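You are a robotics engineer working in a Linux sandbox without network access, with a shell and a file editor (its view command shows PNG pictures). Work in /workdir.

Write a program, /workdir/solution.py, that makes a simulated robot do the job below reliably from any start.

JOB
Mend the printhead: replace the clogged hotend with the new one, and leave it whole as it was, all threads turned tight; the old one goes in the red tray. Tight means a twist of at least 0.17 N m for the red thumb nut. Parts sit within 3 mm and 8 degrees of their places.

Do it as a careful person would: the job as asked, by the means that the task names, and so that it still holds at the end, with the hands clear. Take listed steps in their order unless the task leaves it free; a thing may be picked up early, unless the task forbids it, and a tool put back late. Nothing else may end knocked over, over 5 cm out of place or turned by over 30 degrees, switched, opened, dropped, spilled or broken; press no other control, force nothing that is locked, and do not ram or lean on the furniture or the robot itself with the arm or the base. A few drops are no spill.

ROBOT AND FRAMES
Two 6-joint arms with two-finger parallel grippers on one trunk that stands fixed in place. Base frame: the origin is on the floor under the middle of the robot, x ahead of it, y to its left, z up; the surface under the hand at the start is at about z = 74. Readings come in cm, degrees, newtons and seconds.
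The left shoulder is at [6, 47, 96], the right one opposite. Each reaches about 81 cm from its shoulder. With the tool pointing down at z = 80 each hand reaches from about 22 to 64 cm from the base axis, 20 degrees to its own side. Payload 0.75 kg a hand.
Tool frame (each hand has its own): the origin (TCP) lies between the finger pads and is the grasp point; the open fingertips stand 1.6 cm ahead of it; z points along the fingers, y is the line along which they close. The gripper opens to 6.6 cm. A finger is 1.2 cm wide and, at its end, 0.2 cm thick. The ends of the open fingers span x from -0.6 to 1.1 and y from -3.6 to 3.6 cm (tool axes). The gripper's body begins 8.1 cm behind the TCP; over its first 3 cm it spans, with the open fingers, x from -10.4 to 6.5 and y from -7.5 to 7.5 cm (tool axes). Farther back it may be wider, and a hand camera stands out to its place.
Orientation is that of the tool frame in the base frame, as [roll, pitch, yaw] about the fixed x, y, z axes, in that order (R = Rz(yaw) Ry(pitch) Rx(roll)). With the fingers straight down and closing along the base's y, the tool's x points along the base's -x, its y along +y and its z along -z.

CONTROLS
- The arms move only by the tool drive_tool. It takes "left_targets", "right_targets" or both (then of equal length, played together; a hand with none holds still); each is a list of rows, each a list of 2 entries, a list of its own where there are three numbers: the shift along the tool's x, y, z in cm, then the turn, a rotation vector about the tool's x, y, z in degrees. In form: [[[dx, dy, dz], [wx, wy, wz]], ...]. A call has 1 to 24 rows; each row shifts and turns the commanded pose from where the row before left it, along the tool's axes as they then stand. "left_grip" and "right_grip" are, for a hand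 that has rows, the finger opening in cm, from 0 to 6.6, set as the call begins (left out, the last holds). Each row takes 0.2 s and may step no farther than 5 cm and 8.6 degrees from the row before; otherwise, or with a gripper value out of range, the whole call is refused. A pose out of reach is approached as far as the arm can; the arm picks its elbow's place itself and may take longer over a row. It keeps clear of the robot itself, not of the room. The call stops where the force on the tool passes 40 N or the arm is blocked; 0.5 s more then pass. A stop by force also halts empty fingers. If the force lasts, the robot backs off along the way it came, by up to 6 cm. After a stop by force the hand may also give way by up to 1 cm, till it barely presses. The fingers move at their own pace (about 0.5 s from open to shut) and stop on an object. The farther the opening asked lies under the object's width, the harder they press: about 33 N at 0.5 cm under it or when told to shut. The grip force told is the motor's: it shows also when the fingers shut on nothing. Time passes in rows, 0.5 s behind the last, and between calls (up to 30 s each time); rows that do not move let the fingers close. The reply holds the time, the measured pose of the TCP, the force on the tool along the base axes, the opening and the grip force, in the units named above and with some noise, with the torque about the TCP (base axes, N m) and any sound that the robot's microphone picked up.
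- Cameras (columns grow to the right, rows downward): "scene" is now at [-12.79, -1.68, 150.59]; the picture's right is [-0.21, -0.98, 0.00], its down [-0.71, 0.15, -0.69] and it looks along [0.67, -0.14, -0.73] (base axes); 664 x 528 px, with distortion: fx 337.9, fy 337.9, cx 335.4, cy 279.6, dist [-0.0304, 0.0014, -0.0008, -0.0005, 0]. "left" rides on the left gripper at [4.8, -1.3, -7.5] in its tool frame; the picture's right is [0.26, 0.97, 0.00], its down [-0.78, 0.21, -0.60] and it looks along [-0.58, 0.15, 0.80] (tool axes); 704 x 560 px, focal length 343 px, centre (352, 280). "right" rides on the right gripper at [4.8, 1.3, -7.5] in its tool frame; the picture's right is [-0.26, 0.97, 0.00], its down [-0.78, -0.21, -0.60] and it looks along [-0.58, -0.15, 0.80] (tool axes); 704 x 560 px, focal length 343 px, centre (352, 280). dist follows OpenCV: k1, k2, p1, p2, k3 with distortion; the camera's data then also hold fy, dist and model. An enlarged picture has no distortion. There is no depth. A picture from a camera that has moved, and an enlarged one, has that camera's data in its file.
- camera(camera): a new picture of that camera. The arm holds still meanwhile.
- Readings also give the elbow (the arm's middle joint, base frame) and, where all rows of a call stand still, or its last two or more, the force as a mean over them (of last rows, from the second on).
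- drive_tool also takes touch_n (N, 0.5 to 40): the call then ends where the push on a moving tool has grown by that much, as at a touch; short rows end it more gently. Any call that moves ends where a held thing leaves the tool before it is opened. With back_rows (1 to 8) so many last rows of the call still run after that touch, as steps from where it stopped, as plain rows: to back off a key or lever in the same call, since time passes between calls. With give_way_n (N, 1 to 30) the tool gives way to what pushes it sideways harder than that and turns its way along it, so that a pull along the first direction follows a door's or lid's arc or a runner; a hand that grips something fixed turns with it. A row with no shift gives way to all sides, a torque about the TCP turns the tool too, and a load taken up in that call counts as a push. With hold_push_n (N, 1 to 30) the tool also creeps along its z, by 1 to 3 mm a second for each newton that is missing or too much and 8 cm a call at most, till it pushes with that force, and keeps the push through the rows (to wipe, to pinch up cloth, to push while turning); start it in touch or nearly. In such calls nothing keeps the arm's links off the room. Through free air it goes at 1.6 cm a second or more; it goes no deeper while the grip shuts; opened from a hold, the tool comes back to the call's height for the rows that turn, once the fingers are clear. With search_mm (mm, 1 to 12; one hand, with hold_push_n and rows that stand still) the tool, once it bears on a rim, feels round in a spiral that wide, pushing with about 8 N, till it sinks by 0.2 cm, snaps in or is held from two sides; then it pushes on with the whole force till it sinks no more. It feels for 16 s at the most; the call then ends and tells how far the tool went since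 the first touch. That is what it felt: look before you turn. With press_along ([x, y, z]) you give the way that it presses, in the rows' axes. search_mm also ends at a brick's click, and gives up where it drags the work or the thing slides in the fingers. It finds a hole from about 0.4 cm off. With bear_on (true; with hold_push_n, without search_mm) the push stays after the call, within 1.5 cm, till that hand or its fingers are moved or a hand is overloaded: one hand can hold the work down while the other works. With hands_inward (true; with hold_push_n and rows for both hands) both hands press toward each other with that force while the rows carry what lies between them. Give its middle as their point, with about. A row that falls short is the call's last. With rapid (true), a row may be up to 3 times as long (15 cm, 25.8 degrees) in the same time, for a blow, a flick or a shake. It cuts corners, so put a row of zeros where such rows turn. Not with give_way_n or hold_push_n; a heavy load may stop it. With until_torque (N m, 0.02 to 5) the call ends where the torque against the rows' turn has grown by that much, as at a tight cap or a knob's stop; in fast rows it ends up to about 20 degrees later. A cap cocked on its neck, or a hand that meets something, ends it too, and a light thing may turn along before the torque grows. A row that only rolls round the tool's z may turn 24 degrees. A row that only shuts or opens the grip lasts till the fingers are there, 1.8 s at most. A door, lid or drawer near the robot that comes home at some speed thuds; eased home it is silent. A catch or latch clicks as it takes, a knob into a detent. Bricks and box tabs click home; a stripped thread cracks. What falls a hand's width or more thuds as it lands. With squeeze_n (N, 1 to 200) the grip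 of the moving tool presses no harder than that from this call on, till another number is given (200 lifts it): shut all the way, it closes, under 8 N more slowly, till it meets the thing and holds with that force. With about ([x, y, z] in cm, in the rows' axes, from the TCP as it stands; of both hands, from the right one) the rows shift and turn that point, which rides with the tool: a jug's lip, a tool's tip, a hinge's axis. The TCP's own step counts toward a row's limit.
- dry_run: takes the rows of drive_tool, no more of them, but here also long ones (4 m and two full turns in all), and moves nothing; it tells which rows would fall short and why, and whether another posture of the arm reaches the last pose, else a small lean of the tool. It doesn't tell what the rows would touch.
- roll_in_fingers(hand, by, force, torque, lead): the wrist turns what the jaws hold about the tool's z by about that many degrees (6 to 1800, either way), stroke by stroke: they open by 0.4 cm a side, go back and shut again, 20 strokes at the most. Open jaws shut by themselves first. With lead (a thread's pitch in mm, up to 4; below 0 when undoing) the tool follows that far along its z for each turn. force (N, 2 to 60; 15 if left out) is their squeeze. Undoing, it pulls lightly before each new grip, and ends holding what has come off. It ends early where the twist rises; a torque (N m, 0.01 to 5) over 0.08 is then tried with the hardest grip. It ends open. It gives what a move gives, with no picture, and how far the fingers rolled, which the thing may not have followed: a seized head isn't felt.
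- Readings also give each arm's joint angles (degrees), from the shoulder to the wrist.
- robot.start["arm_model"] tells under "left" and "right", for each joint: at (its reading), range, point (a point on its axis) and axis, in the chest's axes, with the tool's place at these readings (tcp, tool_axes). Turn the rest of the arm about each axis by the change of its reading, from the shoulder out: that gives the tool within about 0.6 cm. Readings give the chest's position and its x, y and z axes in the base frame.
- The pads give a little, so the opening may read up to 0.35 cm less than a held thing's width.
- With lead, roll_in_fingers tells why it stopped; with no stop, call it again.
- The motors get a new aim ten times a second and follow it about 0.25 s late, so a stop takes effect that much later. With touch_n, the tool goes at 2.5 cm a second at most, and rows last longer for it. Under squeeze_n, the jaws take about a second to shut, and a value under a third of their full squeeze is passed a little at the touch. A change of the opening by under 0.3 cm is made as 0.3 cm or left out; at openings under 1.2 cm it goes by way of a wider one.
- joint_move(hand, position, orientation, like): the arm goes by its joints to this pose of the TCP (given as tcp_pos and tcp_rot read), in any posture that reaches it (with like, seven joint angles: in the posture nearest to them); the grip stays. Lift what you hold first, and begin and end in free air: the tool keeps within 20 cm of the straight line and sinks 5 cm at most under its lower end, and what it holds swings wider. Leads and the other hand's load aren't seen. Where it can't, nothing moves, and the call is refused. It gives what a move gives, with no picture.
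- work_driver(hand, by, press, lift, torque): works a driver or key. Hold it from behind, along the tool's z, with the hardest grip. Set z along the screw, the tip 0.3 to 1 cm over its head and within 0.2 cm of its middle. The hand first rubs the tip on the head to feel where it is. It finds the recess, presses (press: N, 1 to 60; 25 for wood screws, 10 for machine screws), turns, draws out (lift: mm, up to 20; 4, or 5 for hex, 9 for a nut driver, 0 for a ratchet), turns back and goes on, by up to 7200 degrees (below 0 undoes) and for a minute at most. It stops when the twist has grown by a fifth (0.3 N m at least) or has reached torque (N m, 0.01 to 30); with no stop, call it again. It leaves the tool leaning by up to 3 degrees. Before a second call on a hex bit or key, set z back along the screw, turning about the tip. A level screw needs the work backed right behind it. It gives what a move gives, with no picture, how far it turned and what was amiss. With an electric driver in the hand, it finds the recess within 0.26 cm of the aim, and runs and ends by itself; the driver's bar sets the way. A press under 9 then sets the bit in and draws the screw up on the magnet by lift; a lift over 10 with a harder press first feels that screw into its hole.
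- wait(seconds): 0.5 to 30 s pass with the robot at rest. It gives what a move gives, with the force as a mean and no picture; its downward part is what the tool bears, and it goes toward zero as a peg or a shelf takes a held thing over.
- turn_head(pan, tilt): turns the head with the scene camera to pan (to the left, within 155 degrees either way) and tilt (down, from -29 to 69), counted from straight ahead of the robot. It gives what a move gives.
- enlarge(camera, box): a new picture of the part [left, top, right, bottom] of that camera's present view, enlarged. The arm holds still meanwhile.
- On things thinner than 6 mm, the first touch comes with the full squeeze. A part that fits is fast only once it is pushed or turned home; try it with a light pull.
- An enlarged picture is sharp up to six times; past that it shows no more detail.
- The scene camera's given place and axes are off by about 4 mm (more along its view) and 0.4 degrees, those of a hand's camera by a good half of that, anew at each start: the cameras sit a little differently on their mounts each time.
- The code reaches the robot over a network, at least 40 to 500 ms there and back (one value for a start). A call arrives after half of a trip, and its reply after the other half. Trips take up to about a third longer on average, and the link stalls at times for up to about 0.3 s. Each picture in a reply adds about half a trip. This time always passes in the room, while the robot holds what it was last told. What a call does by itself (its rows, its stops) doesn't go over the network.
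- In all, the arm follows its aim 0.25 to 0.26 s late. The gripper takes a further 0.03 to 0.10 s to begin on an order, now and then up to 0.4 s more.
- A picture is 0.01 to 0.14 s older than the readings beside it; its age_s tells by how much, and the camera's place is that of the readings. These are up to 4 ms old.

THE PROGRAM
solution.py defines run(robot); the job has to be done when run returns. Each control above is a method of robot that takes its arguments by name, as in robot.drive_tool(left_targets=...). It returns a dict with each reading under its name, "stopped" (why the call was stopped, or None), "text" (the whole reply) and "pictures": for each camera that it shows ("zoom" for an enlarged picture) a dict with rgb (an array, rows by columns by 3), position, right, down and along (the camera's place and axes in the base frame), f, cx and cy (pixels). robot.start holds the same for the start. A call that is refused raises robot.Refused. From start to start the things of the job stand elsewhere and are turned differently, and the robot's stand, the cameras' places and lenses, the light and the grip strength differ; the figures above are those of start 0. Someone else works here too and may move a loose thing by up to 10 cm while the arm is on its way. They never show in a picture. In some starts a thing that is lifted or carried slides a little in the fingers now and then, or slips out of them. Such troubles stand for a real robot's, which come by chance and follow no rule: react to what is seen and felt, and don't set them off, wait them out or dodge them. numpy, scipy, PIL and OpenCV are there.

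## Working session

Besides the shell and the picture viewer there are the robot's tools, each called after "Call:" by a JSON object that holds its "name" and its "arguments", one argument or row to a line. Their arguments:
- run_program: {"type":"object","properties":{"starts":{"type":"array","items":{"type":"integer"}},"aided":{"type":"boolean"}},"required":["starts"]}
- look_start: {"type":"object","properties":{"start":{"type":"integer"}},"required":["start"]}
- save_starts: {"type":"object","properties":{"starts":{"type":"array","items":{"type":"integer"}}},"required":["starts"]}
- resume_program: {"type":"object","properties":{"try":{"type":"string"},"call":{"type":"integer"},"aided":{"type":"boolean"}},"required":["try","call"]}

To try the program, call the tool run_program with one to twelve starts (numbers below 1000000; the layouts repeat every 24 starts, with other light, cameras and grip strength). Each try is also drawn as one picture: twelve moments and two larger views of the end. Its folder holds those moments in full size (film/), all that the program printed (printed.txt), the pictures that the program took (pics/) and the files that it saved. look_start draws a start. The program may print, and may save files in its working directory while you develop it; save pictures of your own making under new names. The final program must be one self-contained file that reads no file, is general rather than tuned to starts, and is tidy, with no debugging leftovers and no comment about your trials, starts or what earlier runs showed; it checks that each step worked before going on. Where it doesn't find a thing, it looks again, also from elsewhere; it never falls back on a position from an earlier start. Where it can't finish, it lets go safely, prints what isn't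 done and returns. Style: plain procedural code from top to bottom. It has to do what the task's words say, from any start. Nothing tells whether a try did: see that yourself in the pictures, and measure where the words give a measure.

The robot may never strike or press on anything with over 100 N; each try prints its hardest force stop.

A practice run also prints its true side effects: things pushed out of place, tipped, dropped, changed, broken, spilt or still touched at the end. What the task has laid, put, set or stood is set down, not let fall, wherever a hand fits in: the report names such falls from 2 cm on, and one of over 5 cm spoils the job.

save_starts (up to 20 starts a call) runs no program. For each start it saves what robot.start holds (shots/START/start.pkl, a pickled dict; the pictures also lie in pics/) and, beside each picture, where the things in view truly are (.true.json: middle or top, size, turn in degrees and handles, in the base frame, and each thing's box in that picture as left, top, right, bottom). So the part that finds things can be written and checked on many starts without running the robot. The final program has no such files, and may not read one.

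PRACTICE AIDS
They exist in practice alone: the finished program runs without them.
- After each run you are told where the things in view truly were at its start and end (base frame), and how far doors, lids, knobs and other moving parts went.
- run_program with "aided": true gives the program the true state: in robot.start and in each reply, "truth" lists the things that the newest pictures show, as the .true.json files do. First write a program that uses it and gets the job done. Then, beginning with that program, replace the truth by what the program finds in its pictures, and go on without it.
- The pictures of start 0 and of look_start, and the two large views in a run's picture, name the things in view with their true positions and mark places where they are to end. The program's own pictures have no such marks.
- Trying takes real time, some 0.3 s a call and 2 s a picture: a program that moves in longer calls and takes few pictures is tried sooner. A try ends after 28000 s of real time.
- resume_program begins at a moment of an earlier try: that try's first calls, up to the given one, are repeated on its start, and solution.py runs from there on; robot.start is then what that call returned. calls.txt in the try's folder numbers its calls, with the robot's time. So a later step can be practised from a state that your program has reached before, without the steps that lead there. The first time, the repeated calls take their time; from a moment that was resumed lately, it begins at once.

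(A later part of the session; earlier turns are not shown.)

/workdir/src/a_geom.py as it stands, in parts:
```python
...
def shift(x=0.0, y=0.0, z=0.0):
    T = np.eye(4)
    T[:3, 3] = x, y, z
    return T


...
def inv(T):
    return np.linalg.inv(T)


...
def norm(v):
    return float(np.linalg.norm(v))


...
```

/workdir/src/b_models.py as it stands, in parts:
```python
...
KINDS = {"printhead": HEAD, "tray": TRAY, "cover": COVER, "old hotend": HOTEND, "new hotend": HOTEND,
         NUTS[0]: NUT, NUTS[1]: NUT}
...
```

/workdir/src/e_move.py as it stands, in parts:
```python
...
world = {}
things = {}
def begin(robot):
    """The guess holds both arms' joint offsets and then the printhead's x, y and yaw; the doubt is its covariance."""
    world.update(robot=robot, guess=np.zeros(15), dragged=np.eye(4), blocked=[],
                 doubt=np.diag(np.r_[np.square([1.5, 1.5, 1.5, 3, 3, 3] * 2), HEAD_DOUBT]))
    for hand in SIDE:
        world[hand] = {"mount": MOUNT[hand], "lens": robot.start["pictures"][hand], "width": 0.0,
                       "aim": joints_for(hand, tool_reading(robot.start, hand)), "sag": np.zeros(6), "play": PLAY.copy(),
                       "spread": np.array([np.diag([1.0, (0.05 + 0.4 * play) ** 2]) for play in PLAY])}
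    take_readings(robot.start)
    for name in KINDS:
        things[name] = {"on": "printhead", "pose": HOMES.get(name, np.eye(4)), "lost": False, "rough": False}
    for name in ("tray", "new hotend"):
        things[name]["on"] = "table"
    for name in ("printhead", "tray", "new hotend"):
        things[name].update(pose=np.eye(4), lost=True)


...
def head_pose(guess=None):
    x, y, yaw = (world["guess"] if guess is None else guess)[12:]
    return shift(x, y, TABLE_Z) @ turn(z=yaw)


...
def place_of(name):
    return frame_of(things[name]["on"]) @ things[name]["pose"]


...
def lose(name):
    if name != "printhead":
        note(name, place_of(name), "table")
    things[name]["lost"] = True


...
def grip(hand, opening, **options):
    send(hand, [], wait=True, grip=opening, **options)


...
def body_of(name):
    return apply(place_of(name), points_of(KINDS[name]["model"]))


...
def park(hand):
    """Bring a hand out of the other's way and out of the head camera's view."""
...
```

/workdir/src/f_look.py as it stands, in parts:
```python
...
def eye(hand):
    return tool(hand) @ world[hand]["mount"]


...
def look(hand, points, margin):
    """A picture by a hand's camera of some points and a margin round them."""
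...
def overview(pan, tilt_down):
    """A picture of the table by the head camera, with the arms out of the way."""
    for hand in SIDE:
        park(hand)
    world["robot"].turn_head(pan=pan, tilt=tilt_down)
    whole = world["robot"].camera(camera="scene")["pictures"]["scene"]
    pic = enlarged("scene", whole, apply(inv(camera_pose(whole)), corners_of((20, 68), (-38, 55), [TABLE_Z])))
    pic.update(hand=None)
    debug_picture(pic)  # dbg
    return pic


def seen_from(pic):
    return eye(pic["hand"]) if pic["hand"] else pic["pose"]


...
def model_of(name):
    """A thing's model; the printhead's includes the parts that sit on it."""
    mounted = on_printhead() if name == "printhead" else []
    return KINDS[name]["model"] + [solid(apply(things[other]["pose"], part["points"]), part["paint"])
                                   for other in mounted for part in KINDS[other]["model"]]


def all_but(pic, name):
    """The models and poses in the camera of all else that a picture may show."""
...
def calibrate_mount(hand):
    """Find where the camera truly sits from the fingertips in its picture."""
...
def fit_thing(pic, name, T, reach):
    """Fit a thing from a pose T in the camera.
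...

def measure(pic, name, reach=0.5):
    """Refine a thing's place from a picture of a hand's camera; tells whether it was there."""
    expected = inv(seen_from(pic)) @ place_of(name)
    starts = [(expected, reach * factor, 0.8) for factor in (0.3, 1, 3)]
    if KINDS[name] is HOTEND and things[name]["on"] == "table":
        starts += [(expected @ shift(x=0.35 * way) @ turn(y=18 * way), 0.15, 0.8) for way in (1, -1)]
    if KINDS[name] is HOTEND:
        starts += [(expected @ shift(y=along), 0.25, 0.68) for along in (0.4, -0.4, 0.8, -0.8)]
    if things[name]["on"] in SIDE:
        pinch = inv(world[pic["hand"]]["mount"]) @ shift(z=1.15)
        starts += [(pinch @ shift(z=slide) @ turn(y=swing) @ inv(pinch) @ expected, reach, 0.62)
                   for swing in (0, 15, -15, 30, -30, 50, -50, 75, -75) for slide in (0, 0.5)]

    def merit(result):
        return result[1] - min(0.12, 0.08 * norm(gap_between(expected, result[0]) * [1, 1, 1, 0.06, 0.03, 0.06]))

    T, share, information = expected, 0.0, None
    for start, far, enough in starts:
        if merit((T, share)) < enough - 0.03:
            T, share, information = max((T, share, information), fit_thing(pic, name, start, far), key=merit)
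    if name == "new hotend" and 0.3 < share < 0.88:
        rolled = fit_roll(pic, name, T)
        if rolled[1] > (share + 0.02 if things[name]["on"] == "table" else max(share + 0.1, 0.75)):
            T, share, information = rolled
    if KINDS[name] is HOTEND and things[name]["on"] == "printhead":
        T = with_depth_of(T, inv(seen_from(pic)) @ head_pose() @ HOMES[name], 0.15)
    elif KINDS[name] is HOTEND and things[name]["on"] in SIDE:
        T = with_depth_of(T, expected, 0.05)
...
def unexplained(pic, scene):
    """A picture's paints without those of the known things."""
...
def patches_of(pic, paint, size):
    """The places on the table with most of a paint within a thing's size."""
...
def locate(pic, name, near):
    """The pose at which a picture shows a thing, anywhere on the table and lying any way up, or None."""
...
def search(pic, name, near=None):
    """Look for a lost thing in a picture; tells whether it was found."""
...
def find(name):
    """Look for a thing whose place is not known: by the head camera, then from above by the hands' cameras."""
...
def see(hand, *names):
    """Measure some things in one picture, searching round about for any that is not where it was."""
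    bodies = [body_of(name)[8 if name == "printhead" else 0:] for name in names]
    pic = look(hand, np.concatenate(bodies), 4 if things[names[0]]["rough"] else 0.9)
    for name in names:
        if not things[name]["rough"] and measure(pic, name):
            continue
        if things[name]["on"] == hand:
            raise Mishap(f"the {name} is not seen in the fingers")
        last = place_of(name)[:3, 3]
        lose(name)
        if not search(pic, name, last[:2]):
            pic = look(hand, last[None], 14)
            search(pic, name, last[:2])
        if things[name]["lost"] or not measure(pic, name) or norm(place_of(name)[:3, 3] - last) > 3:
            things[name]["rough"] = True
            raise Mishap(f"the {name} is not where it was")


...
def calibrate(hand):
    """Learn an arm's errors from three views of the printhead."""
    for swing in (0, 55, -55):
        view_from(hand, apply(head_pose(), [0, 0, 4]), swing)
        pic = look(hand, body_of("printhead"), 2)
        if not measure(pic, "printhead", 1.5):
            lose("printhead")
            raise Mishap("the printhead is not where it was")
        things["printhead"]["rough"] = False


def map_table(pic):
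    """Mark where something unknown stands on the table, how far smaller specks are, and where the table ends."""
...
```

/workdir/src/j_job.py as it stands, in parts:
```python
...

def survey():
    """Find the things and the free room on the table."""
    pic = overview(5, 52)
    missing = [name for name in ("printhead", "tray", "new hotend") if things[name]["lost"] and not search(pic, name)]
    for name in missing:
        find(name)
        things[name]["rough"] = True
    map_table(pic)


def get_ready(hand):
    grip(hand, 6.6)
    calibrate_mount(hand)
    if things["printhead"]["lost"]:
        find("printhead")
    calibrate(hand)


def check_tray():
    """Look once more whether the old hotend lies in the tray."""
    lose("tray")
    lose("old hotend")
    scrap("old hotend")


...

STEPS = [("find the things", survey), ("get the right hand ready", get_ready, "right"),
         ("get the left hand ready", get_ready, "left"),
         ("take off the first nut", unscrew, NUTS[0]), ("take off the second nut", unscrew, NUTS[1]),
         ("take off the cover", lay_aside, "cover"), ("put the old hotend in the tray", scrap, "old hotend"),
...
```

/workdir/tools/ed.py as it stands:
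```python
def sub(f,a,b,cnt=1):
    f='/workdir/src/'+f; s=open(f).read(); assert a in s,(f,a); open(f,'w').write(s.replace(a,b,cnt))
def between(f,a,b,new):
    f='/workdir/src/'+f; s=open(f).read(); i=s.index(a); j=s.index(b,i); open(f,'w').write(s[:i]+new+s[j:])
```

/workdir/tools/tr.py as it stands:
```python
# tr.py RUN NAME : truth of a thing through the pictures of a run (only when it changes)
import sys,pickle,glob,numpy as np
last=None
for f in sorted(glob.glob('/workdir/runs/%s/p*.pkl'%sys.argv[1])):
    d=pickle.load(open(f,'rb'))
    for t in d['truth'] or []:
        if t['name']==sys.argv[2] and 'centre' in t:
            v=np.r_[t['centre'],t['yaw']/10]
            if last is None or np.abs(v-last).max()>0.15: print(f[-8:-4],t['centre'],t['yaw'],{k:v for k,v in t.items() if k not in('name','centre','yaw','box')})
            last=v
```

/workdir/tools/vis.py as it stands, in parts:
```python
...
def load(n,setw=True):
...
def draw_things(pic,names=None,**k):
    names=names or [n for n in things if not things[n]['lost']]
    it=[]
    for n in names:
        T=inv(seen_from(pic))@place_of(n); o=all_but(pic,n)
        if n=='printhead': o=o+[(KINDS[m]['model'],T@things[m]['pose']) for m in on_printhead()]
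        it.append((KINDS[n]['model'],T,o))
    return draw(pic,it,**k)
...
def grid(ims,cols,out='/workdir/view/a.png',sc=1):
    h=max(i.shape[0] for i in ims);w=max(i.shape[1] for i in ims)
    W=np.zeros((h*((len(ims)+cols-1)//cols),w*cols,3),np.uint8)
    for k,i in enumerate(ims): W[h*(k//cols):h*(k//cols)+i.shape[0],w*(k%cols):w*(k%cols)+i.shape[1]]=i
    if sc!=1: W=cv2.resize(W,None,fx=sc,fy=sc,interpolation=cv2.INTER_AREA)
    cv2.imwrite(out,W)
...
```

```bash
cd /workdir && grep "measure\|guess printhead\|\[p\|mount" runs/027_start47/log.txt | head -24 | cut -c1-170; cat > /tmp/t.py <<'EOF'
exec(open('/workdir/tools/vis.py').read())
ims=[]
for n in ('p001','p002','p003','p005'):
    d,pic=load('027_start47/'+n)
    ims.append(draw_things(pic) if n!='p001' else pic['rgb'][:,:,::-1])
grid(ims,2,sc=0.85)
EOF
python3 /tmp/t.py
```

```text
   5    5.8 [p001]
   5    5.8   guess printhead [40.08  1.08 74.07] -89.02 0.39 0.72 0.80
   5    5.8   guess printhead [40.06  1.1  74.07] -88.36 0.54 0.71 0.81
   5    5.8   guess printhead [39.86  1.03 74.  ] -108.68 0.31 0.47 0.36
   7    7.8 [p002]
   7    7.8 mount right [-0.02 -0.06  0.23  0.03  0.05  0.1 ] 1.00
   9   11.8 [p003]
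   9   11.8    measure printhead printhead 0.24 innov [ 0.71 -0.11 -0.15 -2.75 -0.28  1.39] [39.98  0.37 73.85]
  14   17.6 [p004]
  16   19.2 [p005]
  16   19.2 mount right [-0.03 -0.06  0.23  0.04  0.05  0.11] 1.00
  19   20.6 [p006]
  19   20.6   guess printhead [40.06  1.1  74.07] -88.31 0.60 0.71 0.82
  19   20.6   guess printhead [40.08  1.08 74.07] -89.03 0.39 0.71 0.82
  19   20.6   guess printhead [39.85  1.   73.99] -109.06 0.30 0.47 0.35
  21   24.9 [p007]
  21   24.9    measure printhead printhead 0.25 innov [ 0.25 -0.16  0.18 -2.16  1.61  1.68] [39.93  0.82 74.18]
  26   31.1 [p008]
  28   32.7 [p009]
  28   32.7 mount right [-0.02 -0.06  0.23  0.03  0.05  0.1 ] 1.00
  31   34.0 [p010]
  31   34.0   guess printhead [40.08  1.08 74.07] -89.12 0.39 0.71 0.81
  31   34.0   guess printhead [40.06  1.1  74.07] -88.37 0.61 0.71 0.83
  31   34.0   guess printhead [39.88  0.96 73.99] -109.44 0.40 0.47 0.33
```

View /workdir/view/a.png

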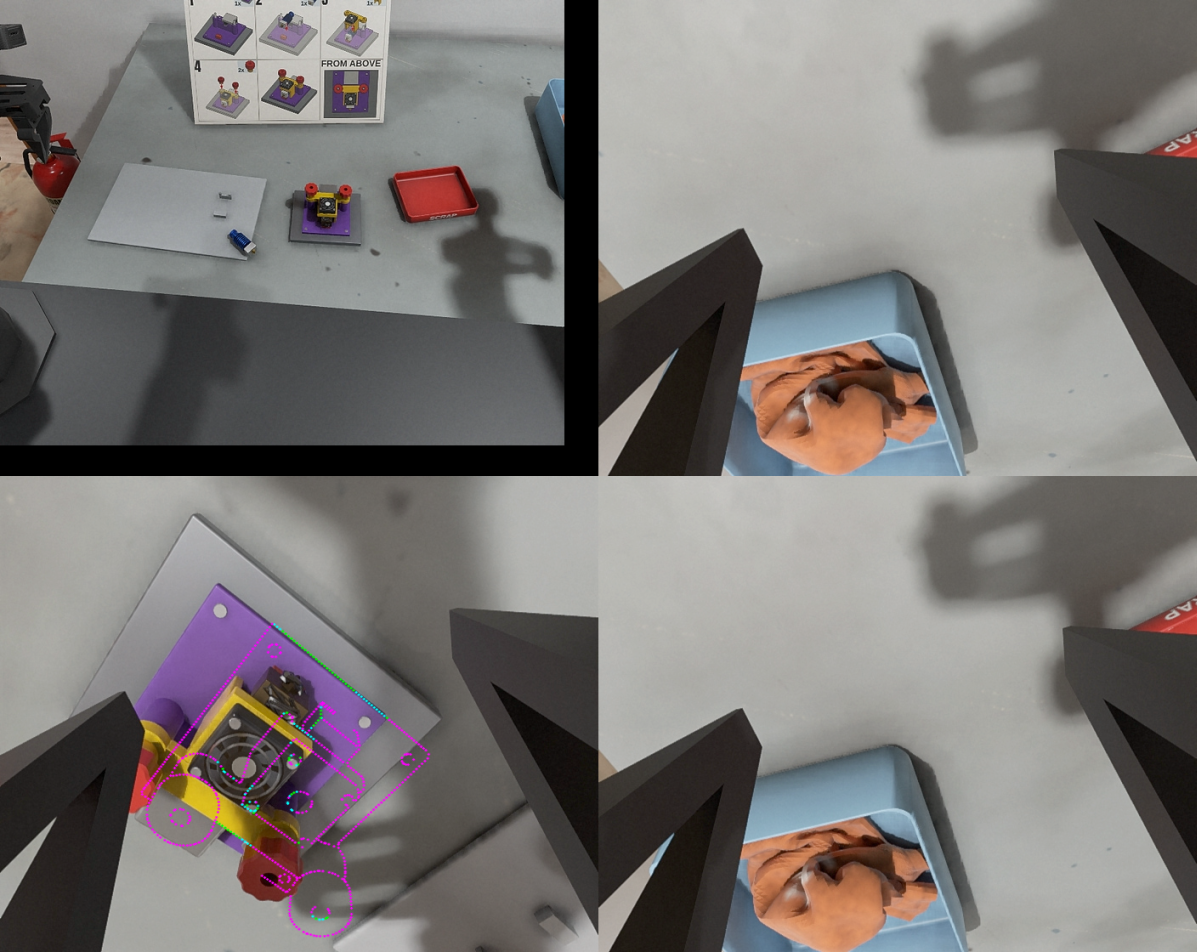

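```bash
cd /workdir && grep "measure new\|measure second\|MISHAP\|moved\|checkpoint step\|drag " runs/027_start24/log.txt | awk '$1>200' | cut -c1-150 | grep -v "second nut printhead" | head -70; python3 tools/tr.py 027_start24 "new hotend" | cut -c1-100 | head
```

```text
 206  321.0 == checkpoint step7 cpu 13 put the old hotend in the tray
 209  326.1    measure new hotend table 0.83 innov [-0.   -0.01  0.02 -0.17 -0.39  0.01] [48.19 24.71 75.57]
 209  326.1 MISHAP the new hotend is not where it was Traceback (most recent call last):
 217  335.2 moved printhead [46.75 13.79] [49.1  14.96]
 217  335.2 moved tray [ 40.18 -12.45] [ 42.21 -11.9 ]
 217  335.2 moved cover [31.55 17.91] [33.4 19. ]
 217  335.2 moved old hotend [ 40.29 -12.74] [ 42.65 -12.23]
 217  335.2 moved new hotend [48.19 24.71] [50.88 26.25]
 217  335.2 moved first nut [36.55  7.93] [38.36  8.97]
 217  335.2 moved second nut [44.26 35.23] [46.79 37.14]
 221  344.2    measure new hotend table 0.85 innov [-0.   -0.01  0.02 -0.18 -0.41  0.01] [48.2  24.77 75.48]
 221  344.2 MISHAP the new hotend is not where it was Traceback (most recent call last):
 229  353.4 moved printhead [46.68 13.91] [49.12 14.97]
 229  353.4 moved new hotend [48.2  24.77] [50.88 26.26]
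 233  361.4    measure new hotend table 0.82 innov [-0.   -0.01  0.01 -0.12 -0.37 -0.  ] [48.22 24.75 75.49]
 233  361.4 MISHAP the new hotend is not where it was Traceback (most recent call last):
 241  370.5 moved printhead [46.69 13.88] [49.15 14.93]
 241  370.5 moved new hotend [48.22 24.75] [50.88 26.25]
 245  378.4    measure new hotend table 0.85 innov [-0.   -0.01  0.02 -0.12 -0.42  0.01] [48.24 24.73 75.46]
 245  378.4 MISHAP the new hotend is not where it was Traceback (most recent call last):
 253  387.6 moved printhead [46.72 13.89] [49.13 14.93]
 253  387.6 moved new hotend [48.24 24.73] [50.88 26.25]
 257  395.3    measure new hotend table 0.85 innov [ 0.    0.   -0.    0.05  0.13 -0.01] [48.28 24.75 75.49]
 257  395.3 MISHAP the new hotend is not where it was Traceback (most recent call last):
 265  404.6 moved printhead [46.73 13.86] [49.12 15.  ]
 265  404.6 moved new hotend [48.28 24.75] [50.89 26.22]
 269  412.4    measure new hotend table 0.84 innov [-0.   -0.    0.    0.    0.21 -0.01] [48.29 24.74 75.46]
 269  412.4 MISHAP the new hotend is not where it was Traceback (most recent call last):
 277  421.3 moved printhead [46.78 13.84] [49.15 14.92]
 277  421.3 moved new hotend [48.29 24.74] [50.88 26.26]
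 281  429.0    measure new hotend table 0.84 innov [ 0.    0.   -0.   -0.    0.13 -0.01] [48.31 24.75 75.44]
 284  433.2    measure new hotend table 0.89 innov [-0.02 -0.03  0.07  0.05  0.31 -0.1 ] [48.29 24.77 75.51]
 286  434.6    measure new hotend table 0.88 innov [ 0.01  0.02  0.03 -0.14 -1.7   0.19] [48.28 24.74 75.54]
 296  444.3    measure new hotend left 0.92 innov [ 0.09 -0.02  0.13 -1.14 -1.04  0.38] [48.22 24.67 78.84]
 299  449.3    measure new hotend left 0.94 innov [-0.   -0.01 -0.   -0.08  0.85 -0.07] ('home', [-0.12, 0.19, 5.43, 0.57, 1.05, -0.16])
 302  452.1    measure new hotend left 0.94 innov [ 0.   -0.   -0.   -0.09 -0.33 -0.03] ('home', [0.03, 0.07, 1.73, -0.12, -0.06, 0.04])
 308  458.4    measure new hotend left 0.78 innov [-0.    0.    0.    0.05  0.13 -0.21] ('home', [0.05, 0.08, -0.05, -0.03, -0.1, 0.09])
 311  461.6    measure new hotend printhead 0.76 innov [-0.   -0.04  0.07  0.39 -0.5   0.58] ('home', [0.04, 0.04, 0.02, 0.36, -0.6, 0.67])
 311  461.6 == checkpoint step8 cpu 43 fit the new hotend
 349  503.3 == checkpoint step9 cpu 46 fit the cover
 371  527.2 MISHAP the first nut has shifted in the fingers Traceback (most recent call last):
 387  547.5 moved printhead [46.74 13.83] [48.9  14.84]
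 387  547.5 moved first nut [36.3   7.87] [38.28  8.77]
 466  662.9 == checkpoint step10 cpu 53 tighten the first nut
 469  667.3    measure second nut table 0.98 innov [ 0.02 -0.01  0.03  0.    0.   -0.  ] [44.21 35.47 75.77]
 469  667.3 MISHAP the second nut is not where it was Traceback (most recent call last):
 477  675.2 moved printhead [46.24 14.23] [48.46 15.29]
 477  675.2 moved second nut [44.21 35.47] [46.76 37.28]
 482  683.6    measure second nut table 0.98 innov [ 0.    0.    0.06  0.    0.   -0.  ] [44.13 35.49 75.8 ]
 482  683.6 MISHAP the second nut is not where it was Traceback (most recent call last):
 490  691.7 moved printhead [46.15 14.18] [48.47 15.27]
 490  691.7 moved second nut [44.13 35.49] [46.76 37.29]
 495  700.0    measure second nut table 0.98 innov [-0.02  0.    0.08  0.    0.   -0.  ] [44.19 35.49 75.72]
 495  700.0 MISHAP the second nut is not where it was Traceback (most recent call last):
 503  707.8 moved printhead [46.18 14.2 ] [48.47 15.27]
 503  707.8 moved second nut [44.19 35.49] [46.76 37.29]
 508  716.3    measure second nut table 0.97 innov [-0.01 -0.    0.07  0.    0.   -0.  ] [44.2  35.53 75.79]
 508  716.3 MISHAP the second nut is not where it was Traceback (most recent call last):
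 516  724.3 moved printhead [46.2  14.22] [48.47 15.28]
 516  724.3 moved second nut [44.2  35.53] [46.76 37.29]
 521  732.6    measure second nut table 1.00 innov [-0.01 -0.    0.06  0.    0.   -0.  ] [44.2  35.52 75.77]
 521  732.6 MISHAP the second nut is not where it was Traceback (most recent call last):
 529  740.9 moved printhead [46.22 14.22] [48.48 15.28]
 529  740.9 moved second nut [44.2  35.52] [46.76 37.28]
 534  749.3    measure second nut table 0.97 innov [-0.01 -0.    0.08  0.    0.   -0.  ] [44.21 35.53 75.77]
 534  749.3 MISHAP the second nut is not where it was Traceback (most recent call last):
 542  757.6 moved printhead [46.23 14.2 ] [48.49 15.29]
 542  757.6 moved second nut [44.21 35.53] [46.75 37.29]
 547  765.9    measure second nut table 0.97 innov [-0.02 -0.    0.08  0.    0.   -0.  ] [44.22 35.52 75.77]
 547  765.9 MISHAP the second nut is not where it was Traceback (most recent call last):
p001 [48.5, 25.2, 75.7] -143.0 {'size': [2.2, 6.1, 2.2], 'tilt': 0, 'foot_top_z': [74.6, 76.8]}
p034 [48.2, 25.0, 75.7] -143.0 {'size': [2.2, 6.1, 2.2], 'tilt': 19, 'foot_top_z': [74.3, 77.1]}
p068 [48.2, 24.9, 78.9] -143.0 {'size': [2.2, 6.1, 2.2], 'tilt': 18, 'foot_top_z': [77.5, 80.3]}
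p069 [46.1, 13.6, 82.9] -50.0 {'size': [2.2, 6.1, 2.2], 'tilt': 1, 'foot_top_z': [81.8, 84.0]}
p070 [46.1, 13.4, 79.2] -50.0 {'size': [2.2, 6.1, 2.2], 'tilt': 0, 'foot_top_z': [78.1, 80.3]}
p071 [46.1, 13.4, 77.4] -50.0 {'size': [2.2, 6.1, 2.2], 'tilt': 0, 'foot_top_z': [76.3, 78.5]}
p097 [45.8, 13.6, 77.4] -48.0 {'size': [2.2, 6.1, 2.2], 'tilt': 0, 'foot_top_z': [76.3, 78.5]}
p101 [45.7, 13.6, 77.4] -47.0 {'size': [2.2, 6.1, 2.2], 'tilt': 0, 'foot_top_z': [76.3, 78.5]}
p102 [45.7, 13.8, 77.4] -48.0 {'size': [2.2, 6.1, 2.2], 'tilt': 0, 'foot_top_z': [76.3, 78.5]}
```

```bash
cd /workdir && cat > /tmp/e.py <<'EOF'
exec(open('/workdir/tools/ed.py').read())
sub('f_look.py','''def measure(pic, name, reach=0.5):
    """Refine a thing's place from a picture of a hand's camera; tells whether it was there."""
    expected = inv(seen_from(pic)) @ place_of(name)
    starts = [(expected, reach * factor, 0.8) for factor in (0.3, 1, 3)]''','''def measure(pic, name, place=None):
    """Refine a thing's place (the known one, if none is given) from a hand's picture; tells whether it was there."""
    expected = inv(seen_from(pic)) @ (place_of(name) if place is None else place)
    starts = [(expected, reach, 0.8) for reach in (0.15, 0.5, 1.5)]''')
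sub('f_look.py','@ expected, reach, 0.62)','@ expected, 0.5, 0.62)')
sub('f_look.py','''    for start, far, enough in starts:''','''    for start, reach, enough in starts:''')
sub('f_look.py','fit_thing(pic, name, start, far)','fit_thing(pic, name, start, reach)')
sub('f_look.py','''        pic = look(hand, body_of("printhead"), 2)
        if not measure(pic, "printhead", 1.5):
''','''        pic = look(hand, body_of("printhead"), 3)
        place = locate(pic, "printhead", None)
        if (place is not None and norm((place - head_pose())[:2, 3]) > 7) or not (
                measure(pic, "printhead", place) or measure(pic, "printhead")):
''')
sub('f_look.py','''        last = place_of(name)[:3, 3]
        lose(name)''','''        last, allowed = place_of(name)[:3, 3], 15 if things[name]["rough"] else 3
        lose(name)''')
sub('f_look.py','''norm(place_of(name)[:3, 3] - last) > 3:''','''norm(place_of(name)[:3, 3] - last) > allowed:''')
sub('f_look.py','''    pic.update(hand=None)''','''    pic.update(hand=None, pose=world["head camera error"] @ pic["pose"])''')
sub('e_move.py','''dragged=np.eye(4), blocked=[],''','''dragged=np.eye(4), blocked=[], head_camera_error=np.eye(4),''')
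sub('f_look.py','world["head camera error"]','world["head_camera_error"]')
between('j_job.py','def survey():','def get_ready(','')
sub('j_job.py','''def check_tray():''','''def survey():
    """Match the head camera to the hands, and find the other things and the free room on the table."""
    pic = overview(5, 52)
    place = locate(pic, "printhead", None)
    if place is not None and norm((head_pose() - place)[:2, 3]) < 6:
        error = shift(*(head_pose() - place)[:2, 3])
        log("head camera", error[:2, 3])  # dbg
        pic["pose"], world["head_camera_error"] = error @ pic["pose"], error @ world["head_camera_error"]
    for name in [name for name in ("printhead", "tray", "new hotend") if things[name]["lost"] and not search(pic, name)]:
        find(name)
    map_table(pic)


def check_tray():''')
sub('j_job.py','''STEPS = [("find the things", survey), ("get the right hand ready", get_ready, "right"),
         ("get the left hand ready", get_ready, "left"),
''','''STEPS = [("get the right hand ready", get_ready, "right"), ("get the left hand ready", get_ready, "left"),
         ("find the things", survey),
''')
sub('j_job.py','''    grip(hand, 6.6)
    calibrate_mount(hand)''','''    park(hand)
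    grip(hand, 6.6)
    calibrate_mount(hand)''')
EOF
python3 /tmp/e.py; cat > /tmp/t.py <<'EOF'
exec(open('/workdir/tools/vis.py').read())
import re,time
def log(*a): pass
S=[]
def debug_measure(pic,name,e,T,share): S.append(share)
for r in sorted(glob.glob('/workdir/runs/02[3-7]_*')):
    p=None; names=[]; old=[]
    for l in open(r+'/log.txt'):
        m=re.search(r'\[(p\d+)\]',l)
        if m: p=m.group(1)
        if 'checkpoint step3' in l or len(names)>=6: break
        if 'measure printhead' in l: names.append(p); old.append(l.split()[5])
    out=[]; t0=time.time()
    for n,o in zip(names,old):
        d,pic=load(r+'/'+n+'.pkl'); S.clear()
        P=locate(pic,'printhead',None)
        dist=norm((P-head_pose())[:2,3]) if P is not None else -1
        measure(pic,'printhead',P)
        out.append('%s>%.2f d%.1f'%(o,S[0],dist))
    print(r[-11:],*out,'%.0fs'%(time.time()-t0),sep=' | ')
EOF
python3 /tmp/t.py
```

```text
023_start21 | 0.95>0.93 d-1.0 | 0.95>0.95 d0.2 | 0.94>0.94 d-1.0 | 0.96>0.97 d0.4 | 0.97>0.97 d0.0 | 0.75>0.76 d0.0 | 3s
023_start26 | 0.93>0.91 d1.3 | 0.89>0.90 d0.2 | 0.98>0.98 d-1.0 | 0.99>0.98 d0.5 | 0.91>0.92 d0.1 | 0.64>0.65 d-1.0 | 3s
023_start28 | 0.96>0.96 d1.3 | 0.94>0.93 d0.2 | 0.97>0.97 d0.2 | 0.99>0.99 d1.3 | 0.98>0.97 d0.1 | 0.67>0.69 d-1.0 | 3s
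023_start29 | 0.98>0.98 d0.2 | 0.99>0.98 d-1.0 | 0.90>0.91 d0.1 | 0.99>0.99 d2.1 | 0.95>0.96 d0.1 | 0.75>0.77 d-1.0 | 3s
024_start30 | 0.99>0.99 d0.6 | 0.98>0.98 d0.3 | 0.97>0.98 d0.2 | 0.98>0.98 d1.4 | 0.92>0.91 d0.1 | 0.85>0.86 d-1.0 | 3s
024_start31 | 0.98>0.98 d0.3 | 0.90>0.90 d0.2 | 0.97>0.96 d0.3 | 0.90>0.89 d0.8 | 0.99>0.99 d0.1 | 0.98>0.97 d0.1 | 3s
024_start33 | 0.98>0.98 d-1.0 | 0.96>0.95 d-1.0 | 0.98>0.98 d-1.0 | 0.99>0.99 d0.3 | 0.92>0.91 d0.0 | 0.72>0.72 d-1.0 | 4s
024_start35 | 0.90>0.89 d0.7 | 0.96>0.95 d0.3 | 0.98>0.99 d0.3 | 0.86>0.85 d0.6 | 0.99>0.99 d0.1 | 0.71>0.69 d-1.0 | 3s
024_start36 | 0.99>0.99 d1.0 | 0.93>0.93 d-1.0 | 0.99>0.99 d-1.0 | 0.97>0.97 d1.1 | 0.98>0.98 d0.1 | 0.93>0.93 d-1.0 | 3s
025_start37 | 0.95>0.94 d1.7 | 0.96>0.95 d0.2 | 0.97>0.97 d0.3 | 0.96>0.97 d0.6 | 0.99>0.99 d0.1 | 0.95>0.94 d-1.0 | 3s
025_start38 | 0.99>1.00 d1.0 | 0.93>0.93 d0.2 | 0.99>0.99 d0.2 | 0.99>0.99 d0.6 | 0.99>0.99 d0.2 | 0.79>0.80 d-1.0 | 3s
025_start39 | 0.99>0.99 d-1.0 | 0.99>0.98 d0.2 | 0.98>0.98 d0.2 | 0.84>0.85 d1.1 | 1.00>1.00 d0.1 | 0.70>0.70 d-1.0 | 3s
025_start40 | 0.98>0.98 d0.7 | 0.93>0.95 d0.2 | 0.99>0.98 d0.1 | 0.98>0.99 d0.4 | 0.98>0.98 d0.1 | 0.97>0.96 d-1.0 | 3s
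025_start41 | 0.98>0.98 d1.1 | 0.96>0.96 d0.2 | 0.95>0.96 d0.2 | 0.92>0.92 d0.6 | 0.98>0.98 d0.1 | 0.96>0.96 d-1.0 | 3s
025_start42 | 0.58>0.57 d-1.0 | 0.81>0.81 d0.2 | 0.59>0.61 d-1.0 | 0.95>0.96 d0.7 | 0.98>0.98 d0.0 | 0.83>0.84 d-1.0 | 3s
025_start43 | 0.99>0.99 d0.7 | 0.99>0.99 d0.4 | 0.98>0.98 d0.1 | 0.95>0.95 d1.6 | 0.98>0.97 d0.1 | 0.79>0.79 d0.2 | 3s
025_start44 | 0.97>0.96 d-1.0 | 0.98>0.98 d0.1 | 0.98>0.99 d0.1 | 0.99>0.99 d0.3 | 0.98>0.98 d0.1 | 0.79>0.81 d-1.0 | 3s
026_start44 | 0s
027_start24 | 0.97>0.97 d2.4 | 0.97>0.99 d0.3 | 0.97>0.97 d0.2 | 0.96>0.96 d0.5 | 0.98>0.98 d0.1 | 0.94>0.93 d0.1 | 3s
027_start25 | 0.99>0.99 d0.3 | 0.89>0.90 d0.1 | 0.98>0.98 d0.1 | 0.97>0.97 d0.9 | 0.99>0.99 d0.0 | 0.93>0.91 d-1.0 | 3s
027_start27 | 0.99>0.99 d0.4 | 0.83>0.82 d0.1 | 0.99>0.99 d0.2 | 0.99>0.99 d0.7 | 0.95>0.96 d0.1 | 0.63>0.62 d-1.0 | 3s
027_start37 | 0.94>0.94 d1.8 | 0.97>0.95 d0.2 | 0.97>0.97 d0.3 | 0.98>0.99 d0.6 | 0.98>0.98 d0.1 | 0.96>0.94 d-1.0 | 3s
027_start38 | 1.00>1.00 d0.9 | 0.95>0.95 d0.2 | 0.99>0.99 d0.2 | 0.99>0.99 d0.6 | 0.98>0.98 d0.2 | 0.80>0.79 d-1.0 | 3s
027_start44 | 0.98>0.97 d-1.0 | 0.99>0.99 d0.1 | 0.97>0.98 d0.1 | 0.98>0.98 d0.3 | 0.98>0.99 d0.1 | 0.75>0.75 d-1.0 | 3s
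027_start47 | 0.24>0.98 d2.6 | 0.25>0.99 d2.5 | 0.23>0.98 d2.6 | 0.26>0.99 d2.6 | 0.20>0.99 d2.6 | 0.26>0.98 d2.6 | 3s
027_start52 | 0.99>0.99 d0.9 | 0.94>0.93 d0.2 | 1.00>0.99 d0.3 | 1.00>1.00 d1.2 | 0.98>0.98 d0.1 | 0.94>0.95 d-1.0 | 3s
```

```bash
cd /workdir && cat > /tmp/t.py <<'EOF'
exec(open('/workdir/tools/vis.py').read())
ims=[]
for n in ('024_start33/p003','024_start33/p004','025_start42/p003','025_start39/p003','025_start44/p003','024_start30/p009'):
    d,pic=load(n); print(n,head_pose()[:2,3],world['guess'][14])
    name='printhead'; kind, model, others = KINDS[name], model_of(name), all_but(pic, name)
    paints = unexplained(pic, others); print('spots',patches_of(pic, paints[..., 3], 6.0)[:,:2].tolist())
    locate(pic,'printhead',None)
    im=draw_things(pic,['printhead']); m=paints[...,3]; 
    ims+= [im, cv2.cvtColor((m*255).astype(np.uint8),cv2.COLOR_GRAY2BGR)]
grid(ims,4,sc=0.45)
EOF
python3 /tmp/t.py
```

```text
024_start33/p003 [46.4   8.31] -123.07584972654864
spots [[45.5, 6.0]]
  guess printhead [46.95  8.84 73.86] -116.99 2.46 0.48 0.25
  guess printhead [47.43  8.48 73.62] -135.61 4.30 0.48 0.18
  guess printhead [47.48  8.54 73.98] 82.36 1.58 0.37 0.18
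024_start33/p004 [46.15  8.89] -121.70567627725609
spots [[46.5, 5.25]]
  guess printhead [47.11  8.4  74.11] -121.95 0.77 0.42 0.25
  guess printhead [46.73  7.82 74.37] -106.30 0.35 0.41 0.17
  guess printhead [47.38  8.46 73.82] 83.07 1.65 0.35 0.16
025_start42/p003 [45.2   6.31] -78.66334803094858
spots [[44.5, 2.5]]
025_start39/p003 [32.82  3.16] -82.17446507584619
spots [[32.0, 1.0]]
  guess printhead [33.42  2.98 74.37] -64.50 1.41 0.40 0.08
  guess printhead [33.54  2.7  74.02] -80.60 1.70 0.37 0.15
025_start44/p003 [38.06  8.4 ] -110.04366588182424
spots [[37.0, 5.25]]
  guess printhead [38.66  7.14 74.75] -118.46 1.48 0.36 0.09
  guess printhead [39.59  7.05 74.08] 40.82 1.91 0.35 0.09
  guess printhead [39.72  6.98 74.02] 53.43 3.31 0.43 0.18
024_start30/p009 [44.93  4.6 ] -109.42540767719349
spots [[45.5, 8.0]]
```

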